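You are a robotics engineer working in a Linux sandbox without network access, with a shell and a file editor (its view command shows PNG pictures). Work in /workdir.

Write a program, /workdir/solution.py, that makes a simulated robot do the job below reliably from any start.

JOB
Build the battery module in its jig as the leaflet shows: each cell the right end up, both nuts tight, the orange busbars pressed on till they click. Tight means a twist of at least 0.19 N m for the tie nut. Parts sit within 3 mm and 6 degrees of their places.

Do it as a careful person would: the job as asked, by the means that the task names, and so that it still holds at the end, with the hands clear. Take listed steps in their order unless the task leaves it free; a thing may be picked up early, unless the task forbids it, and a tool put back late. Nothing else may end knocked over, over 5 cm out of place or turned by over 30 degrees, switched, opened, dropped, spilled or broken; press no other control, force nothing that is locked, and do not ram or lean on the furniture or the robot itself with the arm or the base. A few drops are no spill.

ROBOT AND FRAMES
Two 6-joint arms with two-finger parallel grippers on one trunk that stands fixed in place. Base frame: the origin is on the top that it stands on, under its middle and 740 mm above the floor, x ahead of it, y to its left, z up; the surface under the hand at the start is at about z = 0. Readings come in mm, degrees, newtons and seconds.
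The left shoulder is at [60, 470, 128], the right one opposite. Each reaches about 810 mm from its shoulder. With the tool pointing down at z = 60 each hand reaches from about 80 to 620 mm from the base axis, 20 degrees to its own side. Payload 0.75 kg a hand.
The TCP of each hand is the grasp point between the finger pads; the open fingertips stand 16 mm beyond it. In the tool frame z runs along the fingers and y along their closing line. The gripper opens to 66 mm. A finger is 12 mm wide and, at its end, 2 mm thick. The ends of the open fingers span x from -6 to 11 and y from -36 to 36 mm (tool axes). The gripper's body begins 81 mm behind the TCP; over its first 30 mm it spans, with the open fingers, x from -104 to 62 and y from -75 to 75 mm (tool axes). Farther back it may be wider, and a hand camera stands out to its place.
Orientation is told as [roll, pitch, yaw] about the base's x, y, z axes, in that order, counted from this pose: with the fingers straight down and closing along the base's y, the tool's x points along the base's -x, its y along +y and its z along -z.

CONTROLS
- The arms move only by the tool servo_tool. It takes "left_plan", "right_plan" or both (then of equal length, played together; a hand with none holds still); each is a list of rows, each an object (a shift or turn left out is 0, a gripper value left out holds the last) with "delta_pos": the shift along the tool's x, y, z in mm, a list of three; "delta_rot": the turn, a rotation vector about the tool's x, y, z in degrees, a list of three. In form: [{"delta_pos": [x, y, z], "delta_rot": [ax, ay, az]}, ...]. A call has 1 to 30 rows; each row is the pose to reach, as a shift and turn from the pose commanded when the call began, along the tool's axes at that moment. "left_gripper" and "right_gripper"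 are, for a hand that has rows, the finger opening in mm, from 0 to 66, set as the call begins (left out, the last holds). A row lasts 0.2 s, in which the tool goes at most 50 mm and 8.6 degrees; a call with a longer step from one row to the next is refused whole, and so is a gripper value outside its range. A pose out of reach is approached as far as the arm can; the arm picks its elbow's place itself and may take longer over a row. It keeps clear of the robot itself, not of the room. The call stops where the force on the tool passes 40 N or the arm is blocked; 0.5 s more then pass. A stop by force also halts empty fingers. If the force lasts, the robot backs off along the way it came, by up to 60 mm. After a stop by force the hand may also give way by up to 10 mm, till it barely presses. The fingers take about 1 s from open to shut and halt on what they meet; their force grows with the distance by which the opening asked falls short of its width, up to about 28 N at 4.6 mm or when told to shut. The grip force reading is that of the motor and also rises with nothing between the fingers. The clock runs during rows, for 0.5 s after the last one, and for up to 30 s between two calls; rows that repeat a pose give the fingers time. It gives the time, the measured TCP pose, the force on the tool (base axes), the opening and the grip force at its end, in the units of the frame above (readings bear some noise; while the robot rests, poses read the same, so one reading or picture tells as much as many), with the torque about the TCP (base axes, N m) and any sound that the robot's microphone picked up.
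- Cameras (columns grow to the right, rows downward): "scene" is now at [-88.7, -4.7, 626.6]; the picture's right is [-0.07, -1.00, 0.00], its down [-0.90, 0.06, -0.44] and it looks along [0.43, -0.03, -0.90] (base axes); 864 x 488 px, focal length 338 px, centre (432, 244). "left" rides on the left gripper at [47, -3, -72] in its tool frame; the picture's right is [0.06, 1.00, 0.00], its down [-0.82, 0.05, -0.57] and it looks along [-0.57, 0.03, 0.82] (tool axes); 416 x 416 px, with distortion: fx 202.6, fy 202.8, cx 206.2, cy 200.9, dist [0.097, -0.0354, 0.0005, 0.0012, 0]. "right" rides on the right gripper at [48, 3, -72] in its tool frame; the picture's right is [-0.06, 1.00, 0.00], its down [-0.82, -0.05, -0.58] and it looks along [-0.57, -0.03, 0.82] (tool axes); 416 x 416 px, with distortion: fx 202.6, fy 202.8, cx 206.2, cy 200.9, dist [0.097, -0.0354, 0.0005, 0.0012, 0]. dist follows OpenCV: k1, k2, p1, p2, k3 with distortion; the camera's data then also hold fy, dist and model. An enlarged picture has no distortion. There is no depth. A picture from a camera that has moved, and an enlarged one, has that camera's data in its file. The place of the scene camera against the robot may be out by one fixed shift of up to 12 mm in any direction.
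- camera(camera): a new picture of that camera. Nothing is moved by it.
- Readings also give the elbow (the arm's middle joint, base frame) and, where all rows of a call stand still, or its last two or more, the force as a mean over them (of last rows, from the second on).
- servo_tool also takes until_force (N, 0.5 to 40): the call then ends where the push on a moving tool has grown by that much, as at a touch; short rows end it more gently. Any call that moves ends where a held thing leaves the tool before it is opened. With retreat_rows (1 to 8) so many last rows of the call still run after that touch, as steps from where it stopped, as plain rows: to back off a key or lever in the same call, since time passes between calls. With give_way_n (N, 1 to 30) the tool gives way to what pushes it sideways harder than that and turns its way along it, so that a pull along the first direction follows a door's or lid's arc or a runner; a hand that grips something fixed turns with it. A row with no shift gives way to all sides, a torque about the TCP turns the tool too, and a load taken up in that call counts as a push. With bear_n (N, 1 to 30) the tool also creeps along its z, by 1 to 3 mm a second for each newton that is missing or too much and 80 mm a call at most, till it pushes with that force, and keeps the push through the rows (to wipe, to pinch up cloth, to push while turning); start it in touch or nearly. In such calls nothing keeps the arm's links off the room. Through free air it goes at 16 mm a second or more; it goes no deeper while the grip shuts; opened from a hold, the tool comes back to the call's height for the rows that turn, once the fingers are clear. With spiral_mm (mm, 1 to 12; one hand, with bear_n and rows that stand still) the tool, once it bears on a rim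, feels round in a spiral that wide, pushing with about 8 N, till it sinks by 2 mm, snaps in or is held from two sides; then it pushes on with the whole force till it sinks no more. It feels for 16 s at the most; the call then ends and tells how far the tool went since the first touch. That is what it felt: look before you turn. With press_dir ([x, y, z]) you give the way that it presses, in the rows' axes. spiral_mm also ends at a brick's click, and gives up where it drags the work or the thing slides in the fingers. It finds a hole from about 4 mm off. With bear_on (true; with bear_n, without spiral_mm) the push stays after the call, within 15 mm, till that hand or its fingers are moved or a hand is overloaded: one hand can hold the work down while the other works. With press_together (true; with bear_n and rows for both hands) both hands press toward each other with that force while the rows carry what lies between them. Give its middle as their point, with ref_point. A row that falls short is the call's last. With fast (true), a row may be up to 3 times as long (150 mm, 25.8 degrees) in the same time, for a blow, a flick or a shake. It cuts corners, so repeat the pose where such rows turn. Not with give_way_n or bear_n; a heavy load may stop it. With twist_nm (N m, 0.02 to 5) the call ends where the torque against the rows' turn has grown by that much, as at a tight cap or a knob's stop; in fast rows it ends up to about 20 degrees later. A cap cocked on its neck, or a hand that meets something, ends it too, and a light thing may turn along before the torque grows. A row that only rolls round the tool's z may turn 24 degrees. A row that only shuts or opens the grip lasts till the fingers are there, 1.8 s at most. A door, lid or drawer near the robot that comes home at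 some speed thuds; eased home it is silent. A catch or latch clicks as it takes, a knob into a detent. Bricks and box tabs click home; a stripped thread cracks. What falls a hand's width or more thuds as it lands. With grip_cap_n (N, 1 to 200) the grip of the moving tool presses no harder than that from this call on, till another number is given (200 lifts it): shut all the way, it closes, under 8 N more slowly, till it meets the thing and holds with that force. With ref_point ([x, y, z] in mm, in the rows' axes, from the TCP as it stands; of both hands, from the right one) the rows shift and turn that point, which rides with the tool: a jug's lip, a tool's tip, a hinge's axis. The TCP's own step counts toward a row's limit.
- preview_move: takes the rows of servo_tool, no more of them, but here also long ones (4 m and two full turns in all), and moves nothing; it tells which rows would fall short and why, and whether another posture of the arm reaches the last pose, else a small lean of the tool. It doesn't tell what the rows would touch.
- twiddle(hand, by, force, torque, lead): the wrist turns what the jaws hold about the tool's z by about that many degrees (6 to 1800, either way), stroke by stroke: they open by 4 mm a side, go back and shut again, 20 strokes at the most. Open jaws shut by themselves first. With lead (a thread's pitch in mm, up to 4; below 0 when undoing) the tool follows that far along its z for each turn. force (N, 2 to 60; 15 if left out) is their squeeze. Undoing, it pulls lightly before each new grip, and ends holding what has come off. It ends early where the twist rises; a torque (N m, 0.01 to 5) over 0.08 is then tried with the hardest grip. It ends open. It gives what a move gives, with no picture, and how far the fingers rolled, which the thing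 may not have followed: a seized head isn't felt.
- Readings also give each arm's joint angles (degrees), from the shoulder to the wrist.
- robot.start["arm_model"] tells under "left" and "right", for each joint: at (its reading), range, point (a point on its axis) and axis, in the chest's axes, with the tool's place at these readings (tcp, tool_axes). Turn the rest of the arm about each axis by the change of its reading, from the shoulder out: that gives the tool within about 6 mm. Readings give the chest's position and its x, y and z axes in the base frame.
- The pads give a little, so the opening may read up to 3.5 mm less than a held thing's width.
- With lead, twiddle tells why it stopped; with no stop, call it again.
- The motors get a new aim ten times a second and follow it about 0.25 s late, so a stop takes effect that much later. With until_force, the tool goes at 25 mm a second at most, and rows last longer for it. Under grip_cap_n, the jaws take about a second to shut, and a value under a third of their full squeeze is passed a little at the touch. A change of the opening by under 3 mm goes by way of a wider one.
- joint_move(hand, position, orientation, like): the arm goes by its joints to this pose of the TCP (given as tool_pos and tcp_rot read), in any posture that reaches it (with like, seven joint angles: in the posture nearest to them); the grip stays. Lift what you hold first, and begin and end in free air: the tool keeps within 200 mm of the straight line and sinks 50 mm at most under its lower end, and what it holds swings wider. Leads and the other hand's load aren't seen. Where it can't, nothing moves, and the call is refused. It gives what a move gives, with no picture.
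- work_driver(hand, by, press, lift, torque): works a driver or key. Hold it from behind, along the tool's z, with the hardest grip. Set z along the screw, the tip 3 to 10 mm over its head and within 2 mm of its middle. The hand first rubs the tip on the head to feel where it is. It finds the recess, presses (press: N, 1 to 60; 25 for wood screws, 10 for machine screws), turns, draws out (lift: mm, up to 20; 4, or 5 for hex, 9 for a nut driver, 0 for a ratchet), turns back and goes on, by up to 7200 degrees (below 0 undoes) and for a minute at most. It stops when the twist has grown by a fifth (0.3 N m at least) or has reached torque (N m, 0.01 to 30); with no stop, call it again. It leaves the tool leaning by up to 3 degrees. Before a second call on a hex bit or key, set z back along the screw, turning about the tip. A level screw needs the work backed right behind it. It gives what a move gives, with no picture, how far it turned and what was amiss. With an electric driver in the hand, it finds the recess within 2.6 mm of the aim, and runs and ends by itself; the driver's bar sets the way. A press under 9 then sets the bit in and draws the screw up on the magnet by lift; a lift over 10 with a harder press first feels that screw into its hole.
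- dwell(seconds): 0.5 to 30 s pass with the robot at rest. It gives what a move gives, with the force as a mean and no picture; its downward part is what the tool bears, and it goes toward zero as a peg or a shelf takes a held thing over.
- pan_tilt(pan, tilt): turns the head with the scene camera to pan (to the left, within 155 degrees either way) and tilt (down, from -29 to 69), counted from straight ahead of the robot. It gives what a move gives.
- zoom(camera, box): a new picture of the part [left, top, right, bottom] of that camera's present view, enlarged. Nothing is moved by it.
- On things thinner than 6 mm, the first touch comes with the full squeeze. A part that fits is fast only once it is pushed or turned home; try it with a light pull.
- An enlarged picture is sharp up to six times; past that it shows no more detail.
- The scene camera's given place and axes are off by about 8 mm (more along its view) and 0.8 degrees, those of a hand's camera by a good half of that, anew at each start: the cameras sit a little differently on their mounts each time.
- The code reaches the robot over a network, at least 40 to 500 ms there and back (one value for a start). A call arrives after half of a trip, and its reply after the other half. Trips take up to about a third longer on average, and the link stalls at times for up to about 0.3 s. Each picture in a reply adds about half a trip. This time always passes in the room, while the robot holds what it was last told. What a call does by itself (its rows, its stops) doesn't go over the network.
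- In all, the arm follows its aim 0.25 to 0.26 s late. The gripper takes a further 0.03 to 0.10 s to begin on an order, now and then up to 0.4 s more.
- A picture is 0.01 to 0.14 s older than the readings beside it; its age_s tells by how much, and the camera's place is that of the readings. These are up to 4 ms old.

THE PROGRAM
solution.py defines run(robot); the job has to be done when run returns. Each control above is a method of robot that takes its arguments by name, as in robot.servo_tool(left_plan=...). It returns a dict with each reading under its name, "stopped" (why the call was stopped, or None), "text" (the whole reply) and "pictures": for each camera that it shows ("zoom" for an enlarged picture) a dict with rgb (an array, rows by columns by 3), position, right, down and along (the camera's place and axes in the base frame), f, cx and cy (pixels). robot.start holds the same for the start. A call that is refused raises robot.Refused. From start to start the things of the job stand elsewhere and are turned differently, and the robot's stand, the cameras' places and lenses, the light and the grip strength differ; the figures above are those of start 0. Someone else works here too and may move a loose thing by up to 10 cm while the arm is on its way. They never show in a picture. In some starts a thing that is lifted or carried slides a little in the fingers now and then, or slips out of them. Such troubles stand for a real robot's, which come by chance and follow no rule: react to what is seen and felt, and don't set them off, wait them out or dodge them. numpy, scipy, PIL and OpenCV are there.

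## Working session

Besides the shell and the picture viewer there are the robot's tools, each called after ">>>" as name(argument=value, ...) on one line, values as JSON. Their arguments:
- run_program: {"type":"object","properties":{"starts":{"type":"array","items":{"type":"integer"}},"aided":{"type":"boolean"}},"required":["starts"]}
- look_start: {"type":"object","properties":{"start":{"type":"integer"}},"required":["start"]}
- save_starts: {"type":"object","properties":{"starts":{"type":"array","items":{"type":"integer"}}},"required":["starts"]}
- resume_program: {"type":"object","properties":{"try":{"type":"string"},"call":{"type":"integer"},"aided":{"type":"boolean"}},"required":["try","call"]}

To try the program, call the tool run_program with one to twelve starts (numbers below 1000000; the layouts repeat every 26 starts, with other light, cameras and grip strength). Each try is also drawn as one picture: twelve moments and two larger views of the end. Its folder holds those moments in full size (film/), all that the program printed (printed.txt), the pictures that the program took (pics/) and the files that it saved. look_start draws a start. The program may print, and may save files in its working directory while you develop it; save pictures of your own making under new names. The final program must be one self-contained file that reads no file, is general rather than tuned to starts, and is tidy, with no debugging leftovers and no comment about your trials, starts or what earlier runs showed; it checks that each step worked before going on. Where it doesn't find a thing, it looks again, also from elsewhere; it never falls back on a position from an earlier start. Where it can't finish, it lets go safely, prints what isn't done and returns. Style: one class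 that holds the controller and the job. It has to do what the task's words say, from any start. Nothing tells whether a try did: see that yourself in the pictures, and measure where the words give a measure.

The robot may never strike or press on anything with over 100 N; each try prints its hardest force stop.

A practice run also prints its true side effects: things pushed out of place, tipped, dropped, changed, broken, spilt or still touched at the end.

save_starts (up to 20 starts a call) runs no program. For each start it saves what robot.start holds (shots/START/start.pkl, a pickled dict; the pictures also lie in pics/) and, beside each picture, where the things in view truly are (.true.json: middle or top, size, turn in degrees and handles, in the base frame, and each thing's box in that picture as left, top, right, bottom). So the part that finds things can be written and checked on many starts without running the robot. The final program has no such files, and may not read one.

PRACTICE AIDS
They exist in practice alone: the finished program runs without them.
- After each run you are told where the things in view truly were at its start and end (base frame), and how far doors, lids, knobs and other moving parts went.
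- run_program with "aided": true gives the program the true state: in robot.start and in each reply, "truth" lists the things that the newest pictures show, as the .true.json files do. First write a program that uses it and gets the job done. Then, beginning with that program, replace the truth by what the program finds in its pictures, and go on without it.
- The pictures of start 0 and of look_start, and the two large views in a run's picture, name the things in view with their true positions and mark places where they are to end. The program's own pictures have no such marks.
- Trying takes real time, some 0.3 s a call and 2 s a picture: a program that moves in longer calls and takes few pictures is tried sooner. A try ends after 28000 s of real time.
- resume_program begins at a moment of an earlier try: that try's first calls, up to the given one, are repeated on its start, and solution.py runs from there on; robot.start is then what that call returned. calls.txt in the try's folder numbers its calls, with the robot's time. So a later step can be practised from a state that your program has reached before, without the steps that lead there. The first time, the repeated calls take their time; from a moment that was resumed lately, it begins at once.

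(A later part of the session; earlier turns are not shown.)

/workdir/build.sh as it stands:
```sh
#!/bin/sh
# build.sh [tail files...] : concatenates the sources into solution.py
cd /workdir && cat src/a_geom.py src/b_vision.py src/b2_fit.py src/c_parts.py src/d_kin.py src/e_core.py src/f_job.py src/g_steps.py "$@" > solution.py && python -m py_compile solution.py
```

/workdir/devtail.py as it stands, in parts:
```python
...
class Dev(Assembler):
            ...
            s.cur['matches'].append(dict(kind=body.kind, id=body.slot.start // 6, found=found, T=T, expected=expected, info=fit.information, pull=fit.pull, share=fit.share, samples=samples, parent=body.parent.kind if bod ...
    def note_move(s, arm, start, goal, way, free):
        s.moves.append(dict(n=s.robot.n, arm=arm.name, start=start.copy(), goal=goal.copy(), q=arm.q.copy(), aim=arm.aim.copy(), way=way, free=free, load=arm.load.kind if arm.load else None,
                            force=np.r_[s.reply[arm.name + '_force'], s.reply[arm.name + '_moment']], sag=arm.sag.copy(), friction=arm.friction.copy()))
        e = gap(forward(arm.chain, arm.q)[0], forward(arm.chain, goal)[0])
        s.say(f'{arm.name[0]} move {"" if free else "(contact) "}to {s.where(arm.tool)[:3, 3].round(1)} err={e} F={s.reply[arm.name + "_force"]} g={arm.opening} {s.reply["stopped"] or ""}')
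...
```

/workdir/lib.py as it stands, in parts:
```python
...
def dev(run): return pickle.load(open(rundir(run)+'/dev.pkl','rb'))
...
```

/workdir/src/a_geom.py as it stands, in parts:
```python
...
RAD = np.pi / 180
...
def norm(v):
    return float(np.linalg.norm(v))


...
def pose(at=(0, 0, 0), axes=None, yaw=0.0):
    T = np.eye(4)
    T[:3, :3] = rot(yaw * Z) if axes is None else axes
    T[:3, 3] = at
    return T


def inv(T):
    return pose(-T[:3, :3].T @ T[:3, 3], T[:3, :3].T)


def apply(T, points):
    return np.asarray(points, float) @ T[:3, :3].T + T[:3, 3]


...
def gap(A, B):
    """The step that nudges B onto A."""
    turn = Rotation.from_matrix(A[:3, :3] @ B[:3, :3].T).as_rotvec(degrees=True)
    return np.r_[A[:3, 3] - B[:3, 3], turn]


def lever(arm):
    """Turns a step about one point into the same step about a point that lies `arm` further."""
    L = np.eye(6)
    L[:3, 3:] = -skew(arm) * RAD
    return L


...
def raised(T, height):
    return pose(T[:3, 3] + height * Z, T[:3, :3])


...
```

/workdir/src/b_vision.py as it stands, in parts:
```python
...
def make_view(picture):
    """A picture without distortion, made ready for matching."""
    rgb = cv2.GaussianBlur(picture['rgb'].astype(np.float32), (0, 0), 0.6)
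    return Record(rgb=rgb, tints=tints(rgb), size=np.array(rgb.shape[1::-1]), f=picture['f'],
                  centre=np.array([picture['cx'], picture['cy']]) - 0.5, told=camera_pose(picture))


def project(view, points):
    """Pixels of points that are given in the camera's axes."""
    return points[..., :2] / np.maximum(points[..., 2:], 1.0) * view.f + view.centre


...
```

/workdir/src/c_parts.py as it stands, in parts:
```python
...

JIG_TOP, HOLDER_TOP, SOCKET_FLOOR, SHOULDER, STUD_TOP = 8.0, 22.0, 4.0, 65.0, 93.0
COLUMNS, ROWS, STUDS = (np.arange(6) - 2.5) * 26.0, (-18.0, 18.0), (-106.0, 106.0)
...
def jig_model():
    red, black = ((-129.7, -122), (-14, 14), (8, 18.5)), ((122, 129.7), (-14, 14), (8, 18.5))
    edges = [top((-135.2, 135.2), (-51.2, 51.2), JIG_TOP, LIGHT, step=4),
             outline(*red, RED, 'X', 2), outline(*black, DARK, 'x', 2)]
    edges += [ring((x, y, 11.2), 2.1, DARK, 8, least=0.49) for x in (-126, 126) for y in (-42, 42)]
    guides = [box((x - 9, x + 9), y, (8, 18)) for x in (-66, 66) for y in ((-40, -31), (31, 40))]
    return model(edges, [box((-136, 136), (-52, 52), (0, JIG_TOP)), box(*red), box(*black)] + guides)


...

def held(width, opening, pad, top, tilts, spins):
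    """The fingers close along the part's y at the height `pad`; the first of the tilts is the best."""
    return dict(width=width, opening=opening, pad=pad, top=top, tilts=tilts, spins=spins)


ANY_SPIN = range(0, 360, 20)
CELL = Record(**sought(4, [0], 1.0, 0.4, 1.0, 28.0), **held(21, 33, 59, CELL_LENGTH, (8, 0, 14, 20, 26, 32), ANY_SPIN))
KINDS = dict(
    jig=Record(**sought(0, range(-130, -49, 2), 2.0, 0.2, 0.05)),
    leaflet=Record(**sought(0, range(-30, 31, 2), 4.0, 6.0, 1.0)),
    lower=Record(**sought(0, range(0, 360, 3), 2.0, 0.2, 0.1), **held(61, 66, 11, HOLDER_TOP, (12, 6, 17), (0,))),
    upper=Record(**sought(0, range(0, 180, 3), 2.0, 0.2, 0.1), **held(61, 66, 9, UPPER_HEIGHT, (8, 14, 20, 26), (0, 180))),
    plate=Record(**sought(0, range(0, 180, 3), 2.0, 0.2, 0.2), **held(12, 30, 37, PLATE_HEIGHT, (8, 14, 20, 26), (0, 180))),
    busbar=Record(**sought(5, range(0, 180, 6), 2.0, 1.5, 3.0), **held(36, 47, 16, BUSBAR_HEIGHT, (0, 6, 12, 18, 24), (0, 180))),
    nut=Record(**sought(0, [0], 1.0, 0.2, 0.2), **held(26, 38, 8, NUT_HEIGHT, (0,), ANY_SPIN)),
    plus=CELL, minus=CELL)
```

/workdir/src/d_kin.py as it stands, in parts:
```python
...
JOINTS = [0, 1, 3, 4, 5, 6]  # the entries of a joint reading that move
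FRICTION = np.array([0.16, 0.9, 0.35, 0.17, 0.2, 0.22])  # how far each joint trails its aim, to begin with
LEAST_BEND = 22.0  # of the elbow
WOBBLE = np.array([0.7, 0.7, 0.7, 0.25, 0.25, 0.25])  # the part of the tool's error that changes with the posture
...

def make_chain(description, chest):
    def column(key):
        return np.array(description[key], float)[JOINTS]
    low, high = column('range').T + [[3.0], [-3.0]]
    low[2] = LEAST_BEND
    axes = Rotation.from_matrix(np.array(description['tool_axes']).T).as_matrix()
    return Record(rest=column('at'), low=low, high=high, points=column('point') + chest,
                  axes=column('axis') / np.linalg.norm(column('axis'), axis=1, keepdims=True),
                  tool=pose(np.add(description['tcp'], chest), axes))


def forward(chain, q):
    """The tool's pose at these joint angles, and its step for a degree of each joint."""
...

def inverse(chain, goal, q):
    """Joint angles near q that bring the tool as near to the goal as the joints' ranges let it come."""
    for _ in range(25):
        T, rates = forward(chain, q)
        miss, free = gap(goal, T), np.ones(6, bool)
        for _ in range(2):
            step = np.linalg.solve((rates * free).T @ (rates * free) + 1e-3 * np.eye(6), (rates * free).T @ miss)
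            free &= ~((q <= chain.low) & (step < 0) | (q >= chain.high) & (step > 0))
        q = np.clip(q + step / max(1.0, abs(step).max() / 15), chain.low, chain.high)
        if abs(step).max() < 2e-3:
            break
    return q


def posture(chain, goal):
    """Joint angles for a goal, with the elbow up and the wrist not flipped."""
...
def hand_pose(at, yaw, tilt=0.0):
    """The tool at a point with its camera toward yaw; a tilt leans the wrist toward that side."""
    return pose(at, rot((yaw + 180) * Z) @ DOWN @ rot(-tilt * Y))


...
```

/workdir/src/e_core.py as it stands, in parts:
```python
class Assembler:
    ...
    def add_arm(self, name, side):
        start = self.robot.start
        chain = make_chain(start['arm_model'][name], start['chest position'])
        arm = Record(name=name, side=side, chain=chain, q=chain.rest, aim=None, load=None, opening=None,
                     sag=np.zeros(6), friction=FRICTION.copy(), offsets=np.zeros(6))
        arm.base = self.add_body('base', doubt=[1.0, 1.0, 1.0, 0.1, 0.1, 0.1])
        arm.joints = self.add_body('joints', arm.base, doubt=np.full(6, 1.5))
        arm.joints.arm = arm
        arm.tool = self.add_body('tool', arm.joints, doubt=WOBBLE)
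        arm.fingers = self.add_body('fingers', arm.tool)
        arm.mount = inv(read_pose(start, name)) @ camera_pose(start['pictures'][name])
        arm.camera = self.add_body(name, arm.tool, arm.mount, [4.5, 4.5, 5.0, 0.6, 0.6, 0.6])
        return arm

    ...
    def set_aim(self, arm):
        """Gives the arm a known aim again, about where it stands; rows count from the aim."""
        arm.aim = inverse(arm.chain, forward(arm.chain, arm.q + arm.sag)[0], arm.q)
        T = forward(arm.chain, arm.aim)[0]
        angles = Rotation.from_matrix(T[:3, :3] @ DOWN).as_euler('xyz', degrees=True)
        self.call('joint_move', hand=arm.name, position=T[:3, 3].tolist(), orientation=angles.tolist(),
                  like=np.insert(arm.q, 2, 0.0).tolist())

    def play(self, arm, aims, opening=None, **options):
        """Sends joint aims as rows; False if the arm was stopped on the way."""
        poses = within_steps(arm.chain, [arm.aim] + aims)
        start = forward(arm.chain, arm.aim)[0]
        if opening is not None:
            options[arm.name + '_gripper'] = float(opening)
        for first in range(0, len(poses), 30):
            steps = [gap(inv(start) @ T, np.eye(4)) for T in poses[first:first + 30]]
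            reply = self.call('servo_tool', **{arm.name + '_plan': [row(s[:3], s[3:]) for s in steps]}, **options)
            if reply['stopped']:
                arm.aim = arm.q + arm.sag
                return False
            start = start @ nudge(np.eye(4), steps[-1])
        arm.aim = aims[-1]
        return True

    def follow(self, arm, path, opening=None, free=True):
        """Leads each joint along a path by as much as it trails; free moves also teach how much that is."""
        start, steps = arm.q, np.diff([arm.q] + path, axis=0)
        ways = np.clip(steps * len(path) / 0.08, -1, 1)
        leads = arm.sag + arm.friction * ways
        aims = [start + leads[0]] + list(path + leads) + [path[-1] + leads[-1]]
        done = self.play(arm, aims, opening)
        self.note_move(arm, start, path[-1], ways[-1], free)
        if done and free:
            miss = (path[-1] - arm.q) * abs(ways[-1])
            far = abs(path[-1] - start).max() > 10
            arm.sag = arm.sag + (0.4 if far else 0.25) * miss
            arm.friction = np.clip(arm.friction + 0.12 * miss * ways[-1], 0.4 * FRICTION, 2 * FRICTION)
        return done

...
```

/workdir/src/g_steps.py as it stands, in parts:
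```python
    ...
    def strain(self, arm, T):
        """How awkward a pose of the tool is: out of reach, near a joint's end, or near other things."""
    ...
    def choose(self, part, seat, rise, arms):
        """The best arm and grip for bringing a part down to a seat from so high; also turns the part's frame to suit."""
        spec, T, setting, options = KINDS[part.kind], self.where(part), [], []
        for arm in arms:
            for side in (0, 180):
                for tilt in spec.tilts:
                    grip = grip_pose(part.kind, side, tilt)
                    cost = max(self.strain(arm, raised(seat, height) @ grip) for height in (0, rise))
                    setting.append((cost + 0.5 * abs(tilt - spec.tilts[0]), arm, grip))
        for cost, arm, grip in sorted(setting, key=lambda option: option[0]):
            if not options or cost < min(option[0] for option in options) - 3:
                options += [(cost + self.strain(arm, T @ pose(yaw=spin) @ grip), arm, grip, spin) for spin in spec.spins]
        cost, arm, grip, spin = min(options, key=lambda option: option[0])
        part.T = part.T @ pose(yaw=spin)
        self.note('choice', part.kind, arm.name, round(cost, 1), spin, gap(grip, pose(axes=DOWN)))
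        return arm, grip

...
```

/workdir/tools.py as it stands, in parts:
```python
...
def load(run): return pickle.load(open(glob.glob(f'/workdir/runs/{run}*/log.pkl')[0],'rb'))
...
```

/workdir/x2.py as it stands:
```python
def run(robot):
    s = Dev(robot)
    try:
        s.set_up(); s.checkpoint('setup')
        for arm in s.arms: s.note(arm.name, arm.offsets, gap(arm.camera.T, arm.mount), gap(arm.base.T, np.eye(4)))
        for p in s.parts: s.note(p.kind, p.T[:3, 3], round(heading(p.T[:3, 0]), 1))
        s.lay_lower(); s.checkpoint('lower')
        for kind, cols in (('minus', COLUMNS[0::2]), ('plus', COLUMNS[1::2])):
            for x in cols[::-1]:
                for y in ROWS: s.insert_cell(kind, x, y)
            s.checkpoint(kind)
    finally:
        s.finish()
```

View /workdir/start0/pics/000_scene.png

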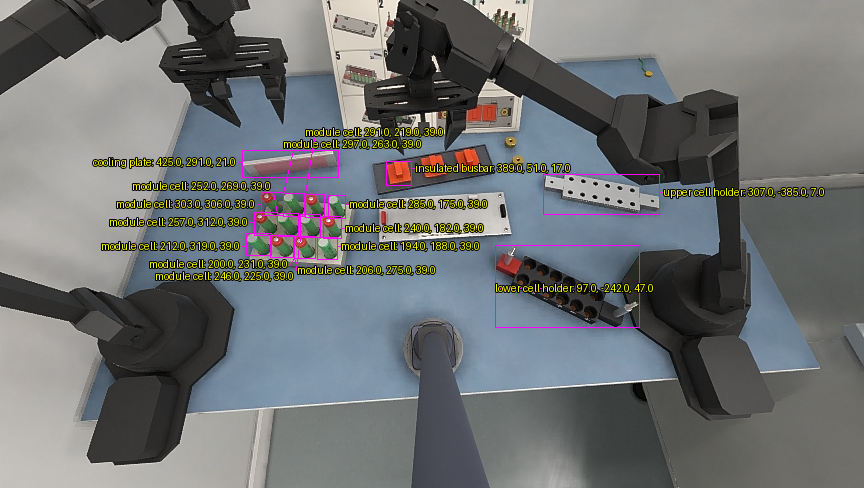

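```bash
cd /workdir && for r in runs/00*; do echo $r $(ls $r/pics 2>/dev/null | wc -l) $(ls $r | tr '\n' ' '); done; ls runs/002_start1/pics | head -50; cat mont.py; cat t12.py; cat shots/0/pics/*scene*.true.json | head -c 3000
```

```text
runs/002_start1 26 calls.txt film film.png pics printed.txt solution.py
runs/003_start1 24 calls.txt film film.png pics printed.txt solution.py
runs/004_start1 14 calls.txt film film.png log.pkl pics printed.txt solution.py
runs/005_start1 258 calls.txt film film.png log.pkl pics printed.txt solution.py
runs/006_start1 6 calls.txt film film.png pics printed.txt solution.py
runs/007_start1 34 calls.txt film film.png log.pkl pics printed.txt rec.pkl solution.py
runs/008_start1 6 calls.txt film film.png pics printed.txt rec.pkl solution.py
runs/008_start2 6 calls.txt film film.png pics printed.txt rec.pkl solution.py
runs/009_start0 30 calls.txt cp_a.pkl dev.pkl film film.png log.txt pics printed.txt replies.txt solution.py v
000_left.json
000_left.png
000_right.json
000_right.png
000_scene.json
000_scene.png
002_scene.json
002_scene.png
003_zoom.json
003_zoom.png
004_zoom.json
004_zoom.png
005_zoom.json
005_zoom.png
006_zoom.json
006_zoom.png
007_zoom.json
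007_zoom.png
008_zoom.json
008_zoom.png
009_zoom.json
009_zoom.png
010_zoom.json
010_zoom.png
011_zoom.json
011_zoom.png
import sys,cv2,numpy as np,glob
# usage: mont.py cols scale files...
cols=int(sys.argv[1]); sc=float(sys.argv[2]); fs=sys.argv[3:]
ims=[]
for f in fs:
    im=cv2.imread(f); im=cv2.resize(im,None,fx=sc,fy=sc,interpolation=cv2.INTER_AREA if sc<1 else cv2.INTER_CUBIC)
    cv2.putText(im,f.split('/')[-1][:-4],(3,13),0,0.45,(0,255,255),1); ims.append(im)
h=max(i.shape[0] for i in ims); w=max(i.shape[1] for i in ims)
rows=(len(ims)+cols-1)//cols
m=np.zeros((rows*h,cols*w,3),np.uint8)
for k,i in enumerate(ims): m[k//cols*h:k//cols*h+i.shape[0],k%cols*w:k%cols*w+i.shape[1]]=i
cv2.imwrite('/workdir/pics/m.png',m)
from lib import *
def feats(ch,q):
    T=np.eye(4); ps=[]; ax=[]
    for p,a,d in zip(ch.points,ch.axes,q-ch.rest):
        ps.append(apply(T,p)); ax.append(T[:3,:3]@a); R=rot(a*d); T=T@pose(p-R@p,R)
    T=T@ch.tool; ps=np.array(ps); ax=np.array(ax)
    f=lambda P,n: np.cross(ax,P-ps)[:,2]*(np.arange(6)<n)/100
    return f(ps[2],2),f(apply(T,-200*Z),3),f(apply(T,-110*Z),6),f(T[:3,3],6)
rows=[]
for run in sys.argv[1:]:
  for d in sorted(glob.glob(f'runs/{run}*')):
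    D=pickle.load(open(d+'/dev.pkl','rb'))
    for m in D['moves']:
        if m['free'] and abs(m['goal']-m['q']).max()<4: rows.append((d[5:]+m['arm'][0],m,feats(D['chains'][m['arm']],m['q'])))
for key in sorted({r[0] for r in rows}):
    R=[r for r in rows if r[0]==key]; print(key,len(R))
    for j in range(6):
        S=[r for r in R if abs(r[1]['way'][j])>.99 and abs(r[1]['q'][j]-r[1]['start'][j])>.1]
        if len(S)<8: continue
        y=np.array([r[1]['aim'][j]-r[1]['q'][j] for r in S]); w=np.array([r[1]['way'][j] for r in S]); F=np.array([[f[j] for f in r[2]] for r in S])
        tau=0.4*F[:,0]+0.3*F[:,1]+F[:,2]; ld=np.array([{'lower':1.,None:0}.get(r[1]['load'],.2) for r in S])*F[:,3]
        A=np.c_[w*0+1,w,tau,w*abs(tau),ld] if j not in (0,5) else np.c_[w*0+1,w]
        c=np.linalg.solve(A.T@A+1e-3*np.eye(A.shape[1]),A.T@y); print('  j',j,len(S),c.round(3),'sd %.3f'%(y-A@c).std(),'tau',tau.min().round(1),tau.max().round(1))
{"time_s": 0.0, "things": [{"name": "lower cell holder", "centre": [97.0, -242.0, 47.0], "size": [240.0, 61.0, 93.0], "yaw": -122.0, "tilt": 0, "foot_top_z": [0.0, 93.0], "box": [495, 245, 639, 327]}, {"name": "cooling plate", "centre": [425.0, 291.0, 21.0], "size": [197.0, 12.0, 42.0], "yaw": 95.0, "tilt": 0, "foot_top_z": [0.0, 42.0], "box": [242, 150, 338, 177]}, {"name": "upper cell holder", "centre": [307.0, -385.0, 7.0], "size": [240.0, 61.0, 14.0], "yaw": -107.0, "tilt": 0, "foot_top_z": [0.0, 14.0], "box": [543, 174, 659, 214]}, {"name": "module cell", "centre": [252.0, 269.0, 39.0], "size": [21.0, 21.0, 70.0], "yaw": -98.0, "tilt": 180, "foot_top_z": [4.0, 74.0], "box": [277, 213, 298, 236]}, {"name": "module cell", "centre": [212.0, 319.0, 39.0], "size": [21.0, 21.0, 70.0], "yaw": -51.0, "tilt": 180, "foot_top_z": [4.0, 74.0], "box":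 [246, 233, 271, 255]}, {"name": "module cell", "centre": [200.0, 231.0, 39.0], "size": [21.0, 21.0, 70.0], "yaw": -4.0, "tilt": 0, "foot_top_z": [4.0, 74.0], "box": [294, 236, 315, 258]}, {"name": "module cell", "centre": [303.0, 306.0, 39.0], "size": [21.0, 21.0, 70.0], "yaw": 43.0, "tilt": 0, "foot_top_z": [4.0, 74.0], "box": [261, 192, 283, 215]}, {"name": "module cell", "centre": [285.0, 175.0, 39.0], "size": [21.0, 21.0, 70.0], "yaw": 90.0, "tilt": 180, "foot_top_z": [4.0, 74.0], "box": [328, 195, 345, 218]}, {"name": "module cell", "centre": [194.0, 188.0, 39.0], "size": [21.0, 21.0, 70.0], "yaw": 137.0, "tilt": 180, "foot_top_z": [4.0, 74.0], "box": [317, 237, 337, 259]}, {"name": "module cell", "centre": [240.0, 182.0, 39.0], "size": [21.0, 21.0, 70.0], "yaw": -176.0, "tilt": 0, "foot_top_z": [4.0, 74.0], "box": [323, 216, 341, 238]}, {"name": "module cell", "centre": [206.0, 275.0, 39.0], "size": [21.0, 21.0, 70.0], "yaw": -129.0, "tilt": 0, "foot_top_z": [4.0, 74.0], "box": [270, 235, 293, 257]}, {"name": "module cell", "centre": [246.0, 225.0, 39.0], "size": [21.0, 21.0, 70.0], "yaw": -82.0, "tilt": 180, "foot_top_z": [4.0, 74.0], "box": [300, 214, 320, 237]}, {"name": "module cell", "centre": [297.0, 263.0, 39.0], "size": [21.0, 21.0, 70.0], "yaw": -35.0, "tilt": 180, "foot_top_z": [4.0, 74.0], "box": [283, 193, 304, 216]}, {"name": "module cell", "centre": [257.0, 312.0, 39.0], "size": [21.0, 21.0, 70.0], "yaw": 12.0, "tilt": 0, "foot_top_z": [4.0, 74.0], "box": [254, 212, 277, 235]}, {"name": "module cell", "centre": [291.0, 219.0, 39.0], "size": [21.0, 21.0, 70.0], "yaw": 59.0, "tilt": 0, "foot_top_z": [4.0, 74.0], "box": [305, 194, 324, 217]}, {"name": "insulated busbar", "centre": [389.0, 51.0, 17.0], "size": [48.0, 54.0, 24.0], "yaw": -81.0, "tilt": 0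, "foot_top_z": [5.0, 29.0], "box": [386, 161, 411, 185]}]}
```

View /workdir/runs/011_start0/film.png

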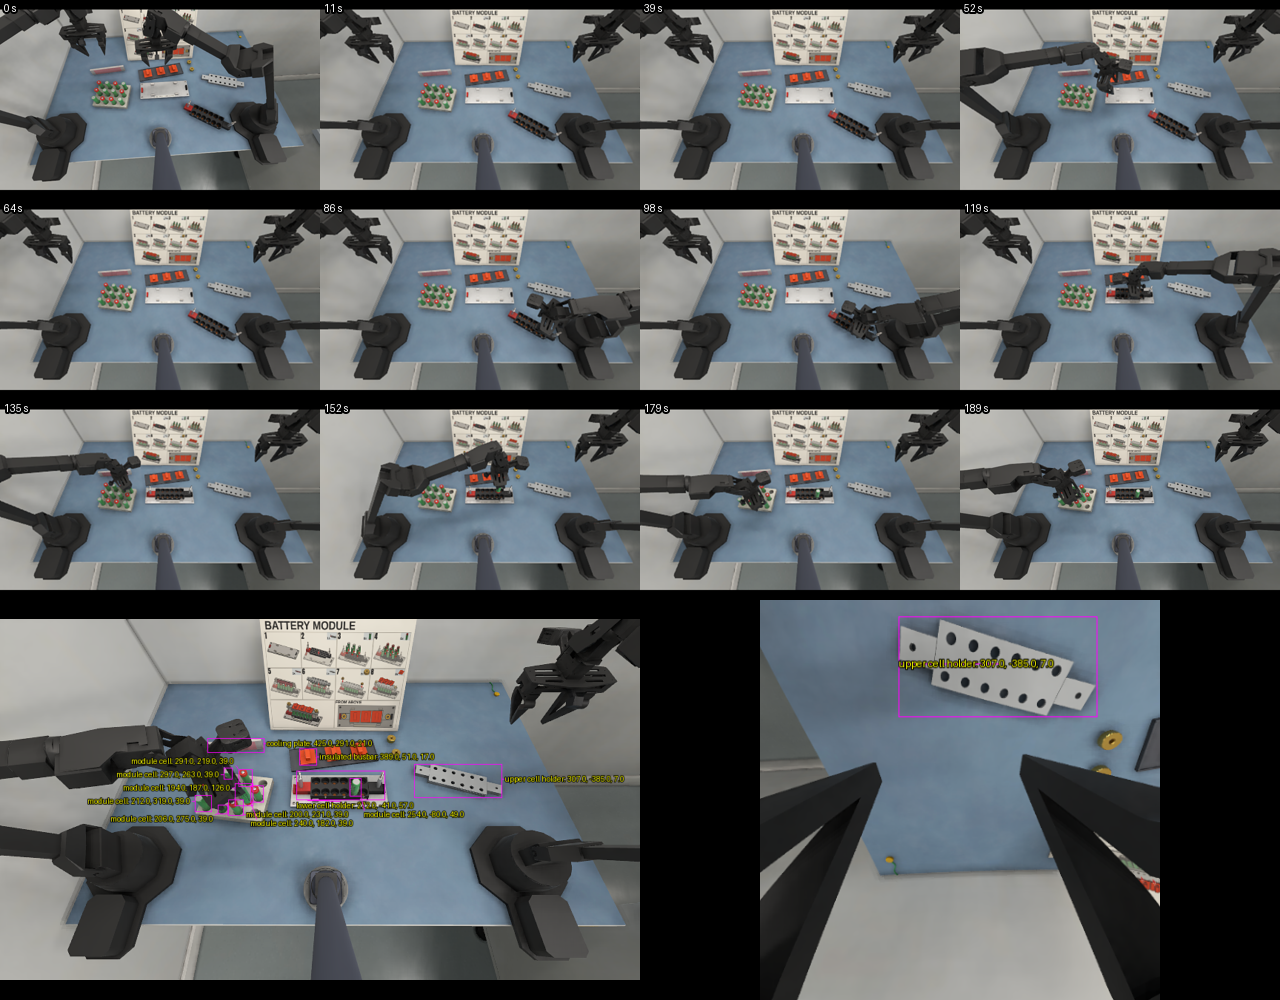

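```bash
cd /workdir && ls runs/002_start1/pics/*.png runs/003_start1/pics/*.png; python mont.py 4 0.4 runs/002_start1/pics/0*zoom.png runs/003_start1/pics/0*zoom.png
```

```text
runs/002_start1/pics/000_left.png
runs/002_start1/pics/000_right.png
runs/002_start1/pics/000_scene.png
runs/002_start1/pics/002_scene.png
runs/002_start1/pics/003_zoom.png
runs/002_start1/pics/004_zoom.png
runs/002_start1/pics/005_zoom.png
runs/002_start1/pics/006_zoom.png
runs/002_start1/pics/007_zoom.png
runs/002_start1/pics/008_zoom.png
runs/002_start1/pics/009_zoom.png
runs/002_start1/pics/010_zoom.png
runs/002_start1/pics/011_zoom.png
runs/003_start1/pics/000_left.png
runs/003_start1/pics/000_right.png
runs/003_start1/pics/000_scene.png
runs/003_start1/pics/002_scene.png
runs/003_start1/pics/003_zoom.png
runs/003_start1/pics/004_zoom.png
runs/003_start1/pics/005_zoom.png
runs/003_start1/pics/006_zoom.png
runs/003_start1/pics/007_zoom.png
runs/003_start1/pics/008_zoom.png
runs/003_start1/pics/009_zoom.png
runs/003_start1/pics/010_zoom.png
```

View /workdir/pics/m.png

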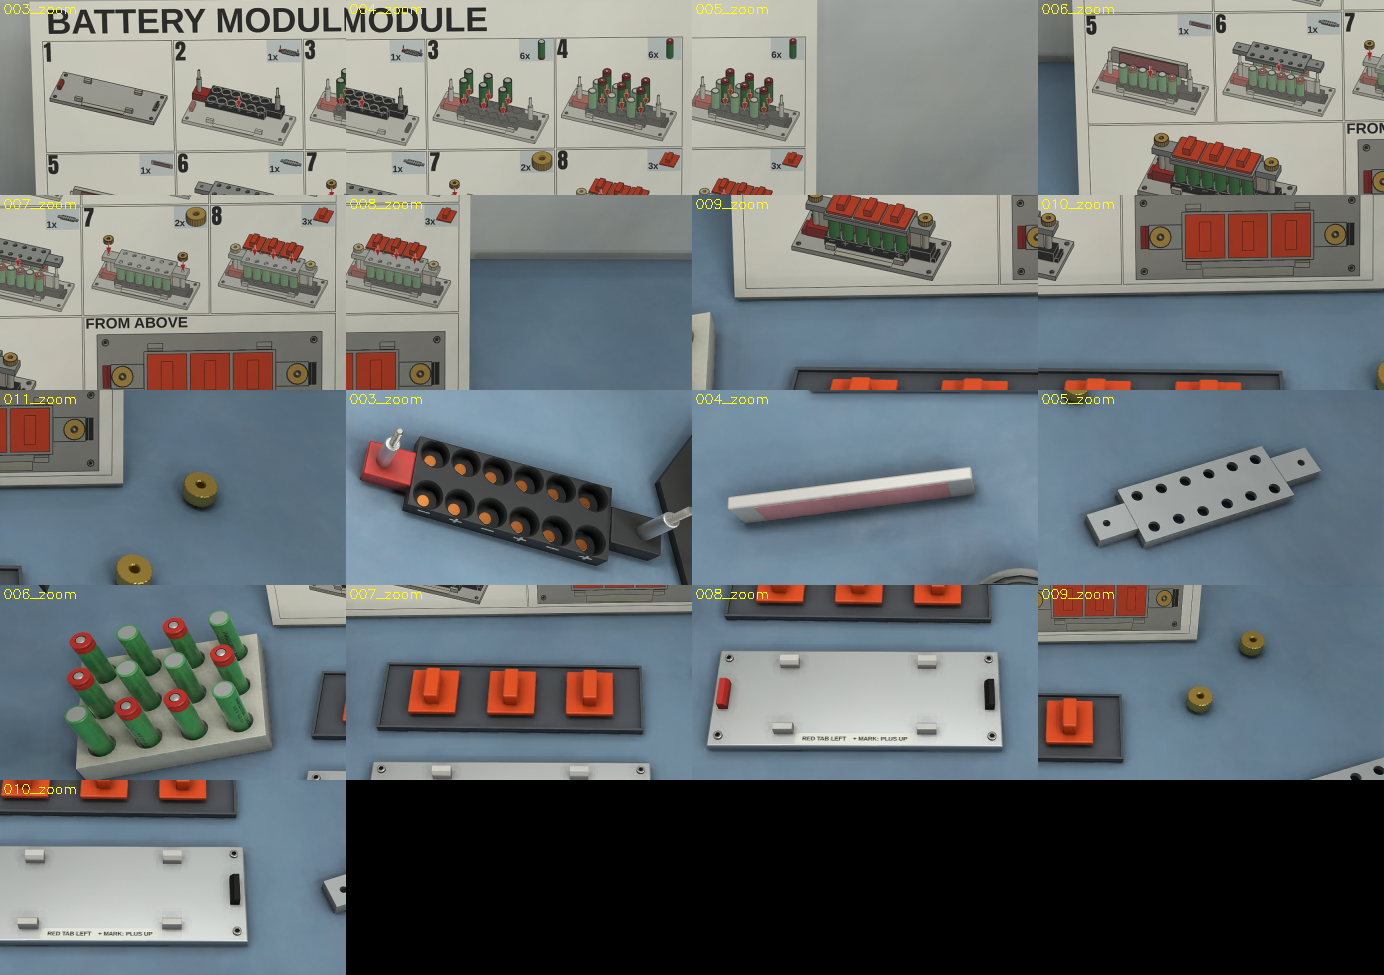

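```bash
cd /workdir && cat > t13.py <<'E'
from lib import *
D=dev('011'); ch=D['chains']['left']
print(ch.rest,ch.low,ch.high); print(ch.points); print(ch.axes); print(apply(inv(ch.tool),ch.points))
for z in (69,115,190):
  print('z',z)
  for r in (150,180,210,240,270,300,350,400):
    out=[]
    for tilt in (-20,0,10,20,30,40):
        T=hand_pose((60,470-r,z),-90,tilt); q=posture(ch,T); m=norm(gap(T,forward(ch,q)[0]))
        out.append(f'{q[1]:5.0f}/{q[2]:3.0f}/{q[4]:3.0f}{"!" if m>.5 else " "}')
    print(r,*out)
for n in range(13):
    S=pickle.load(open(f'shots/{n}/start.pkl','rb')); v=make_view(S['pictures']['scene'])
    xs,ys=np.arange(150,600,10.),np.arange(530,760,2.)
    P=apply(inv(v.told),np.stack(np.meshgrid(xs,ys,[0.],indexing='ij'),-1)[:,:,0]); u=project(v,P).astype(np.float32)
    c=np.median(cv2.remap(v.rgb,u[...,0],u[...,1],cv2.INTER_LINEAR),axis=0); st=np.linalg.norm(c[6:]-c[:-6],axis=1)
    tr=json.load(open(glob.glob(f'shots/{n}/pics/*scene*.true.json')[0]))['things']
    rs=[(round(np.hypot(t['centre'][0]-60,t['centre'][1]-470)),t['centre'][:2]) for t in tr if t['name']=='module cell']
    pl=[(t['centre'][:2],t['yaw'],round(np.hypot(t['centre'][0]-60,t['centre'][1]-470))) for t in tr if t['name']=='cooling plate']
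    print(n,'edge',ys[3+st.argmax()],round(st.max()),'nearest cell',min(rs) if rs else None,'plate',pl,c[0].round())
E
python t13.py
```

```text
[38.62 -0.74 87.89 -0.02 93.43 38.49] [-172. -101.   22. -172. -102. -172.] [172.  67. 175. 172. 123. 172.]
[[ 60.1 470.1  79.9]
 [ 60.1 470.1 127.9]
 [103.6 435.3 428.7]
 [259.7 310.7 438.6]
 [337.7 248.3 443.6]
 [336.9 249.  338.8]]
[[ 0.    0.   -1.  ]
 [ 0.62  0.78  0.  ]
 [ 0.62  0.78  0.  ]
 [-0.78  0.62 -0.05]
 [ 0.62  0.78  0.  ]
 [ 0.01 -0.01  1.  ]]
[[ 275.28  218.98  167.28]
 [ 275.62  219.3   119.28]
 [ 234.17  186.55 -182.04]
 [  77.96   62.26 -193.85]
 [  -0.1     0.02 -199.81]
 [  -0.04    0.03  -95.  ]]
z 69
150   -52/162/ 50!   -33/152/ 61!   -24/147/ 68!   -16/142/ 74!    -8/137/ 80!    -0/133/ 87!
180   -42/159/ 44!   -26/147/ 59!   -18/142/ 66!   -10/136/ 74!    -3/132/ 81!     5/127/ 88!
210   -33/155/ 39!   -19/142/ 57!   -12/136/ 66!    -5/131/ 74!     2/125/ 82!     9/120/ 90!
240   -26/150/ 36!   -13/137/ 56!    -7/130/ 66!     0/124/ 75!     7/119/ 84!    14/114/ 92!
270   -19/145/ 34!    -8/131/ 57!    -1/124/ 67!     5/118/ 77!    12/112/ 86!    18/106/ 95!
300   -13/140/ 34!    -3/125/ 57!     4/118/ 68!    10/111/ 78!    17/105/ 88!    23/ 99/ 98!
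350    -4/130/ 34!     6/115/ 59!    12/107/ 71!    18/ 99/ 82!    25/ 91/ 94!    32/ 84/104!
400     4/120/ 36!    14/103/ 63!    20/ 94/ 75!    27/ 85/ 88!    34/ 76/100!    41/ 66/112!
z 115
150   -56/154/ 62!   -38/145/ 73!   -30/140/ 79!   -22/136/ 85!   -14/133/ 91!    -6/129/ 97!
180   -47/151/ 56!   -31/141/ 70!   -23/136/ 77!   -15/131/ 84!    -8/127/ 91!    -1/123/ 97!
210   -39/148/ 51!   -24/136/ 68!   -17/131/ 76!   -10/126/ 84!    -3/121/ 92!     4/117/ 99!
240   -32/144/ 48!   -18/131/ 67!   -11/125/ 76!    -4/120/ 84!     2/115/ 93!     9/110/101!
270   -25/139/ 46!   -12/126/ 66!    -6/120/ 76!     1/114/ 85!     8/108/ 94!    14/103/103!
300   -19/134/ 44!    -7/120/ 67!    -0/113/ 77!     6/107/ 87!    13/101/ 96!    19/ 95/106!
350    -9/125/ 44!     2/110/ 68!     8/102/ 79!    15/ 95/ 90!    22/ 87/101!    28/ 81/111!
400    -0/115/ 45!    11/ 98/ 71!    17/ 89/ 83!    24/ 80/ 95!    31/ 71/107!    39/ 62/119!
z 190
150   -56/140/ 77!   -41/132/ 89!   -33/128/ 95!   -26/125/101!   -19/122/107!   -13/120/112!
180   -49/138/ 72!   -34/128/ 86!   -27/124/ 93!   -20/120/100!   -14/117/106!    -7/115/112!
210   -42/135/ 68!   -28/124/ 84!   -21/119/ 92!   -14/115/ 99!    -8/111/106!    -2/108/113!
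240   -36/131/ 64!   -22/120/ 82!   -15/114/ 91!    -9/110/ 99!    -2/105/107!     4/102/114!
270   -30/127/ 62!   -16/115/ 82!   -10/109/ 91!    -3/103/100!     3/ 99/108!     9/ 95/116!
300   -23/123/ 60!   -11/109/ 81!    -4/103/ 91!     2/ 97/101!     9/ 91/110!    15/ 87/119!
350   -14/115/ 59!    -2/ 99/ 82!     5/ 92/ 93!    12/ 84/104!    18/ 77/114!    24/ 72/123!
400    -5/105/ 59!     8/ 87/ 84!    15/ 78/ 97!    22/ 69/109!    30/ 60/121!    31/ 58/123!
0 edge 574.0 79 nearest cell (214, [212.0, 319.0]) plate [([425.0, 291.0], 95.0, 407)] [101. 120. 138.]
1 edge 698.0 71 nearest cell (292, [342.0, 395.0]) plate [([115.0, 138.0], -82.0, 337)] [ 99. 121. 138.]
2 edge 590.0 58 nearest cell (177, [95.0, 296.0]) plate [([346.0, 263.0], 74.0, 353)] [ 83.  95. 106.]
3 edge 704.0 54 nearest cell (246, [280.0, 361.0]) plate [([308.0, 568.0], 146.0, 267)] [ 82.  94. 106.]
4 edge 696.0 288 nearest cell (207, [160.0, 289.0]) plate [([492.0, 367.0], -162.0, 444)] [109. 124. 132.]
5 edge 696.0 66 nearest cell (183, [225.0, 391.0]) plate [([524.0, 339.0], 129.0, 482)] [109. 129. 142.]
6 edge 616.0 58 nearest cell (279, [275.0, 292.0]) plate [([146.0, 197.0], 67.0, 286)] [ 79.  91. 104.]
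7 edge 644.0 75 nearest cell (265, [291.0, 340.0]) plate [([50.0, 236.0], 92.0, 234)] [ 90. 104. 115.]
8 edge 668.0 56 nearest cell (174, [199.0, 366.0]) plate [([392.0, 297.0], -114.0, 374)] [ 99. 111. 121.]
9 edge 616.0 55 nearest cell (217, [148.0, 272.0]) plate [([278.0, 429.0], -133.0, 222)] [ 93. 110. 119.]
10 edge 638.0 68 nearest cell (295, [311.0, 315.0]) plate [([343.0, 449.0], 21.0, 284)] [ 88. 101. 108.]
11 edge 584.0 69 nearest cell (164, [102.0, 311.0]) plate [([342.0, 331.0], 107.0, 314)] [ 82.  97. 115.]
12 edge 724.0 249 nearest cell (208, [152.0, 284.0]) plate [([433.0, 279.0], -30.0, 419)] [ 90. 106. 118.]
```

```bash
cd /workdir && python t12.py 011 009; cat runs/011_start0/replies.txt | cut -c1-300 | head -20
```

```text
009_start0l 1
009_start0r 1
011_start0l 22
  j 1 11 [0.09 0.21 0.18 0.1  0.47] sd 0.099 tau -8.3 -3.3
  j 2 11 [-7.69  1.98 -1.97 -0.45  0.67] sd 0.191 tau -4.1 -3.7
  j 3 12 [ 0.01  0.24  3.69 -3.22 -1.96] sd 0.158 tau -0.1 0.0
  j 4 14 [-0.42 -0.31 -2.14  1.91  2.71] sd 0.159 tau -0.3 -0.2
  j 5 11 [0.16 0.19] sd 0.263 tau 0.0 0.0
011_start0r 20
  j 0 8 [-0.01  0.16] sd 0.066 tau 0.0 0.0
  j 2 8 [-0.97  0.98 -0.24 -0.16  0.06] sd 0.104 tau -3.7 -3.1
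  j 3 10 [-0.04  0.18 -0.8  -0.33  0.81] sd 0.139 tau -0.1 0.1
  j 4 10 [-0.63  0.6  -3.36 -3.36 -0.22] sd 0.168 tau -0.1 -0.1
  j 5 13 [-0.    0.07] sd 0.232 tau -0.0 -0.0
104 servo_tool stopped in row 5 (left hand): the arm was blocked (upper arm on something outside); the commanded pose is now the measured one ['the left upper arm leant on something, up to 34 N', 'hardest press of base, trunk or arm so far: 32 N', 'stops so far: 1', 'stopped in row 5 (left hand): th
```

```bash
cd /workdir && python - <<'E'
import re
def sub(f,a,b,n=1):
    s=open(f).read(); assert s.count(a)>=1,(f,a); open(f,'w').write(s.replace(a,b))
sub('src/c_parts.py','= 8.0, 22.0, 4.0','= 10.0, 22.0, 4.0')
sub('src/c_parts.py','(-14, 14), (8, 18.5)','(-14, 14), (10, 20.5)')
sub('src/c_parts.py','(x, y, 11.2)','(x, y, 13.2)')
sub('src/c_parts.py','y, (8, 18))','y, (10, 20))')
sub('src/d_kin.py',"FRICTION = np.array([0.16, 0.9, 0.35, 0.17, 0.2, 0.22])  # how far each joint trails its aim, to begin with\n",
"""# How far each joint trails its aim, to begin with, by the terms of lag_terms; and how unsure that is.
LAG = np.array([[0, 0, 0.16, 0], [0.09, 0.18, 0.21, 0.1], [0, 0.1, 0.15, 0.05], [0, 0, 0.17, 0], [0, 0, 0.2, 0], [0, 0, 0.2, 0]])
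LAG_DOUBT = np.array([[0.05, 0, 0.05, 0], [0.3, 0.05, 0.1, 0.03], [0.3, 0.1, 0.1, 0.03], [0.05, 0.3, 0.05, 0], [0.1, 0.5, 0.05, 0], [0.05, 0, 0.05, 0]])
LEAN_BACK = 14.0  # of the left upper arm, which has a wall behind it
""")
sub('src/d_kin.py',"def make_chain(description, chest):","def make_chain(description, chest, lean_back):")
sub('src/d_kin.py',"    low[2] = LEAST_BEND\n","    low[1:3] = -lean_back, LEAST_BEND\n")
sub('src/d_kin.py',"def inverse(chain, goal, q):",'''def lag_terms(chain, q, ways, mass):
    """What a joint's lag is made of: a constant, the weight it bears, and friction, which grows with that weight."""
    T, rates = forward(chain, q)
    weight = sum(share * (lever(-back * T[:3, 2]) @ rates)[2] for share, back in ((0.3, 200), (1.0, 110), (mass, 0)))
    weight = weight / (100 * RAD) - 1.2 * np.sin((q[1] + 11.3) * RAD) * (np.arange(6) == 1)
    return np.c_[np.ones(6), weight, ways, ways * abs(weight)]


def inverse(chain, goal, q):''')
sub('src/e_core.py',"start['chest position'])","start['chest position'], LEAN_BACK if side > 0 else 60.0)")
sub('src/e_core.py',"sag=np.zeros(6), friction=FRICTION.copy(), offsets","lag=LAG.copy(), lag_cov=np.array([np.diag(doubt ** 2) for doubt in LAG_DOUBT]), offsets")
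sub('src/e_core.py',"forward(arm.chain, arm.q + arm.sag)[0]","forward(arm.chain, self.lead(arm, arm.q, np.zeros(6)))[0]")
sub('src/e_core.py',"arm.aim = arm.q + arm.sag","arm.aim = arm.q")
s=open('src/e_core.py').read()
a=s.index("    def follow("); b=s.index("    def note_move")
s=s[:a]+'''    def lag_terms(self, arm, q, ways):
        return lag_terms(arm.chain, q, ways, KINDS[arm.load.kind].mass if arm.load else 0.0)

    def lead(self, arm, q, ways):
        """The aim at which joints that move these ways come to rest at q."""
        return q + (self.lag_terms(arm, q, ways) * arm.lag).sum(1)

    def follow(self, arm, path, opening=None, free=True):
        """Leads each joint along a path by as much as it trails; free moves also teach how much that is."""
        start, steps = arm.q, np.diff([arm.q] + path, axis=0)
        ways = np.clip(steps * len(path) / 0.08, -1, 1)
        aims = [self.lead(arm, q, way) for q, way in zip([start] + path, [ways[0], *ways])]
        done = self.play(arm, aims + aims[-1:], opening)
        self.note_move(arm, start, path[-1], ways[-1], free)
        if done and free:
            for lag, cov, terms, miss in zip(arm.lag, arm.lag_cov, self.lag_terms(arm, arm.q, ways[-1]), path[-1] - arm.q):
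                cov[0, 0] += 0.03 ** 2
                gain = cov @ terms / (terms @ cov @ terms + 0.12 ** 2) * abs(terms[2])
                lag += gain * np.clip(miss, -1.0, 1.0)
                cov -= np.outer(gain, terms @ cov)
        return done

'''+s[b:]
open('src/e_core.py','w').write(s)
sub('src/c_parts.py',"def held(width, opening, pad, top, tilts, spins):","def held(width, opening, pad, top, mass, tilts, spins):")
sub('src/c_parts.py',"top=top, tilts","top=top, mass=mass, tilts")
sub('src/c_parts.py',"CELL_LENGTH, (8, 0","CELL_LENGTH, 0.05, (8, 0")
sub('src/c_parts.py',"HOLDER_TOP, (12, 6","HOLDER_TOP, 0.1, (12, 6")
sub('src/c_parts.py',"UPPER_HEIGHT, (8, 14","UPPER_HEIGHT, 0.05, (8, 14")
sub('src/c_parts.py',"PLATE_HEIGHT, (8, 14","PLATE_HEIGHT, 0.1, (8, 14")
sub('src/c_parts.py',"BUSBAR_HEIGHT, (0, 6","BUSBAR_HEIGHT, 0.0, (0, 6")
sub('src/c_parts.py',"NUT_HEIGHT, (0,)","NUT_HEIGHT, 0.0, (0,)")
sub('src/g_steps.py',"cost + self.strain(arm, T @ pose(yaw=spin) @ grip)","cost + self.strain(arm, raised(T, 30) @ pose(yaw=spin) @ grip)")
sub('devtail.py',"sag=arm.sag.copy(), friction=arm.friction.copy()","lag=arm.lag.copy()")
E
./build.sh devtail.py x2.py && echo ok
```

```text
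ok
```

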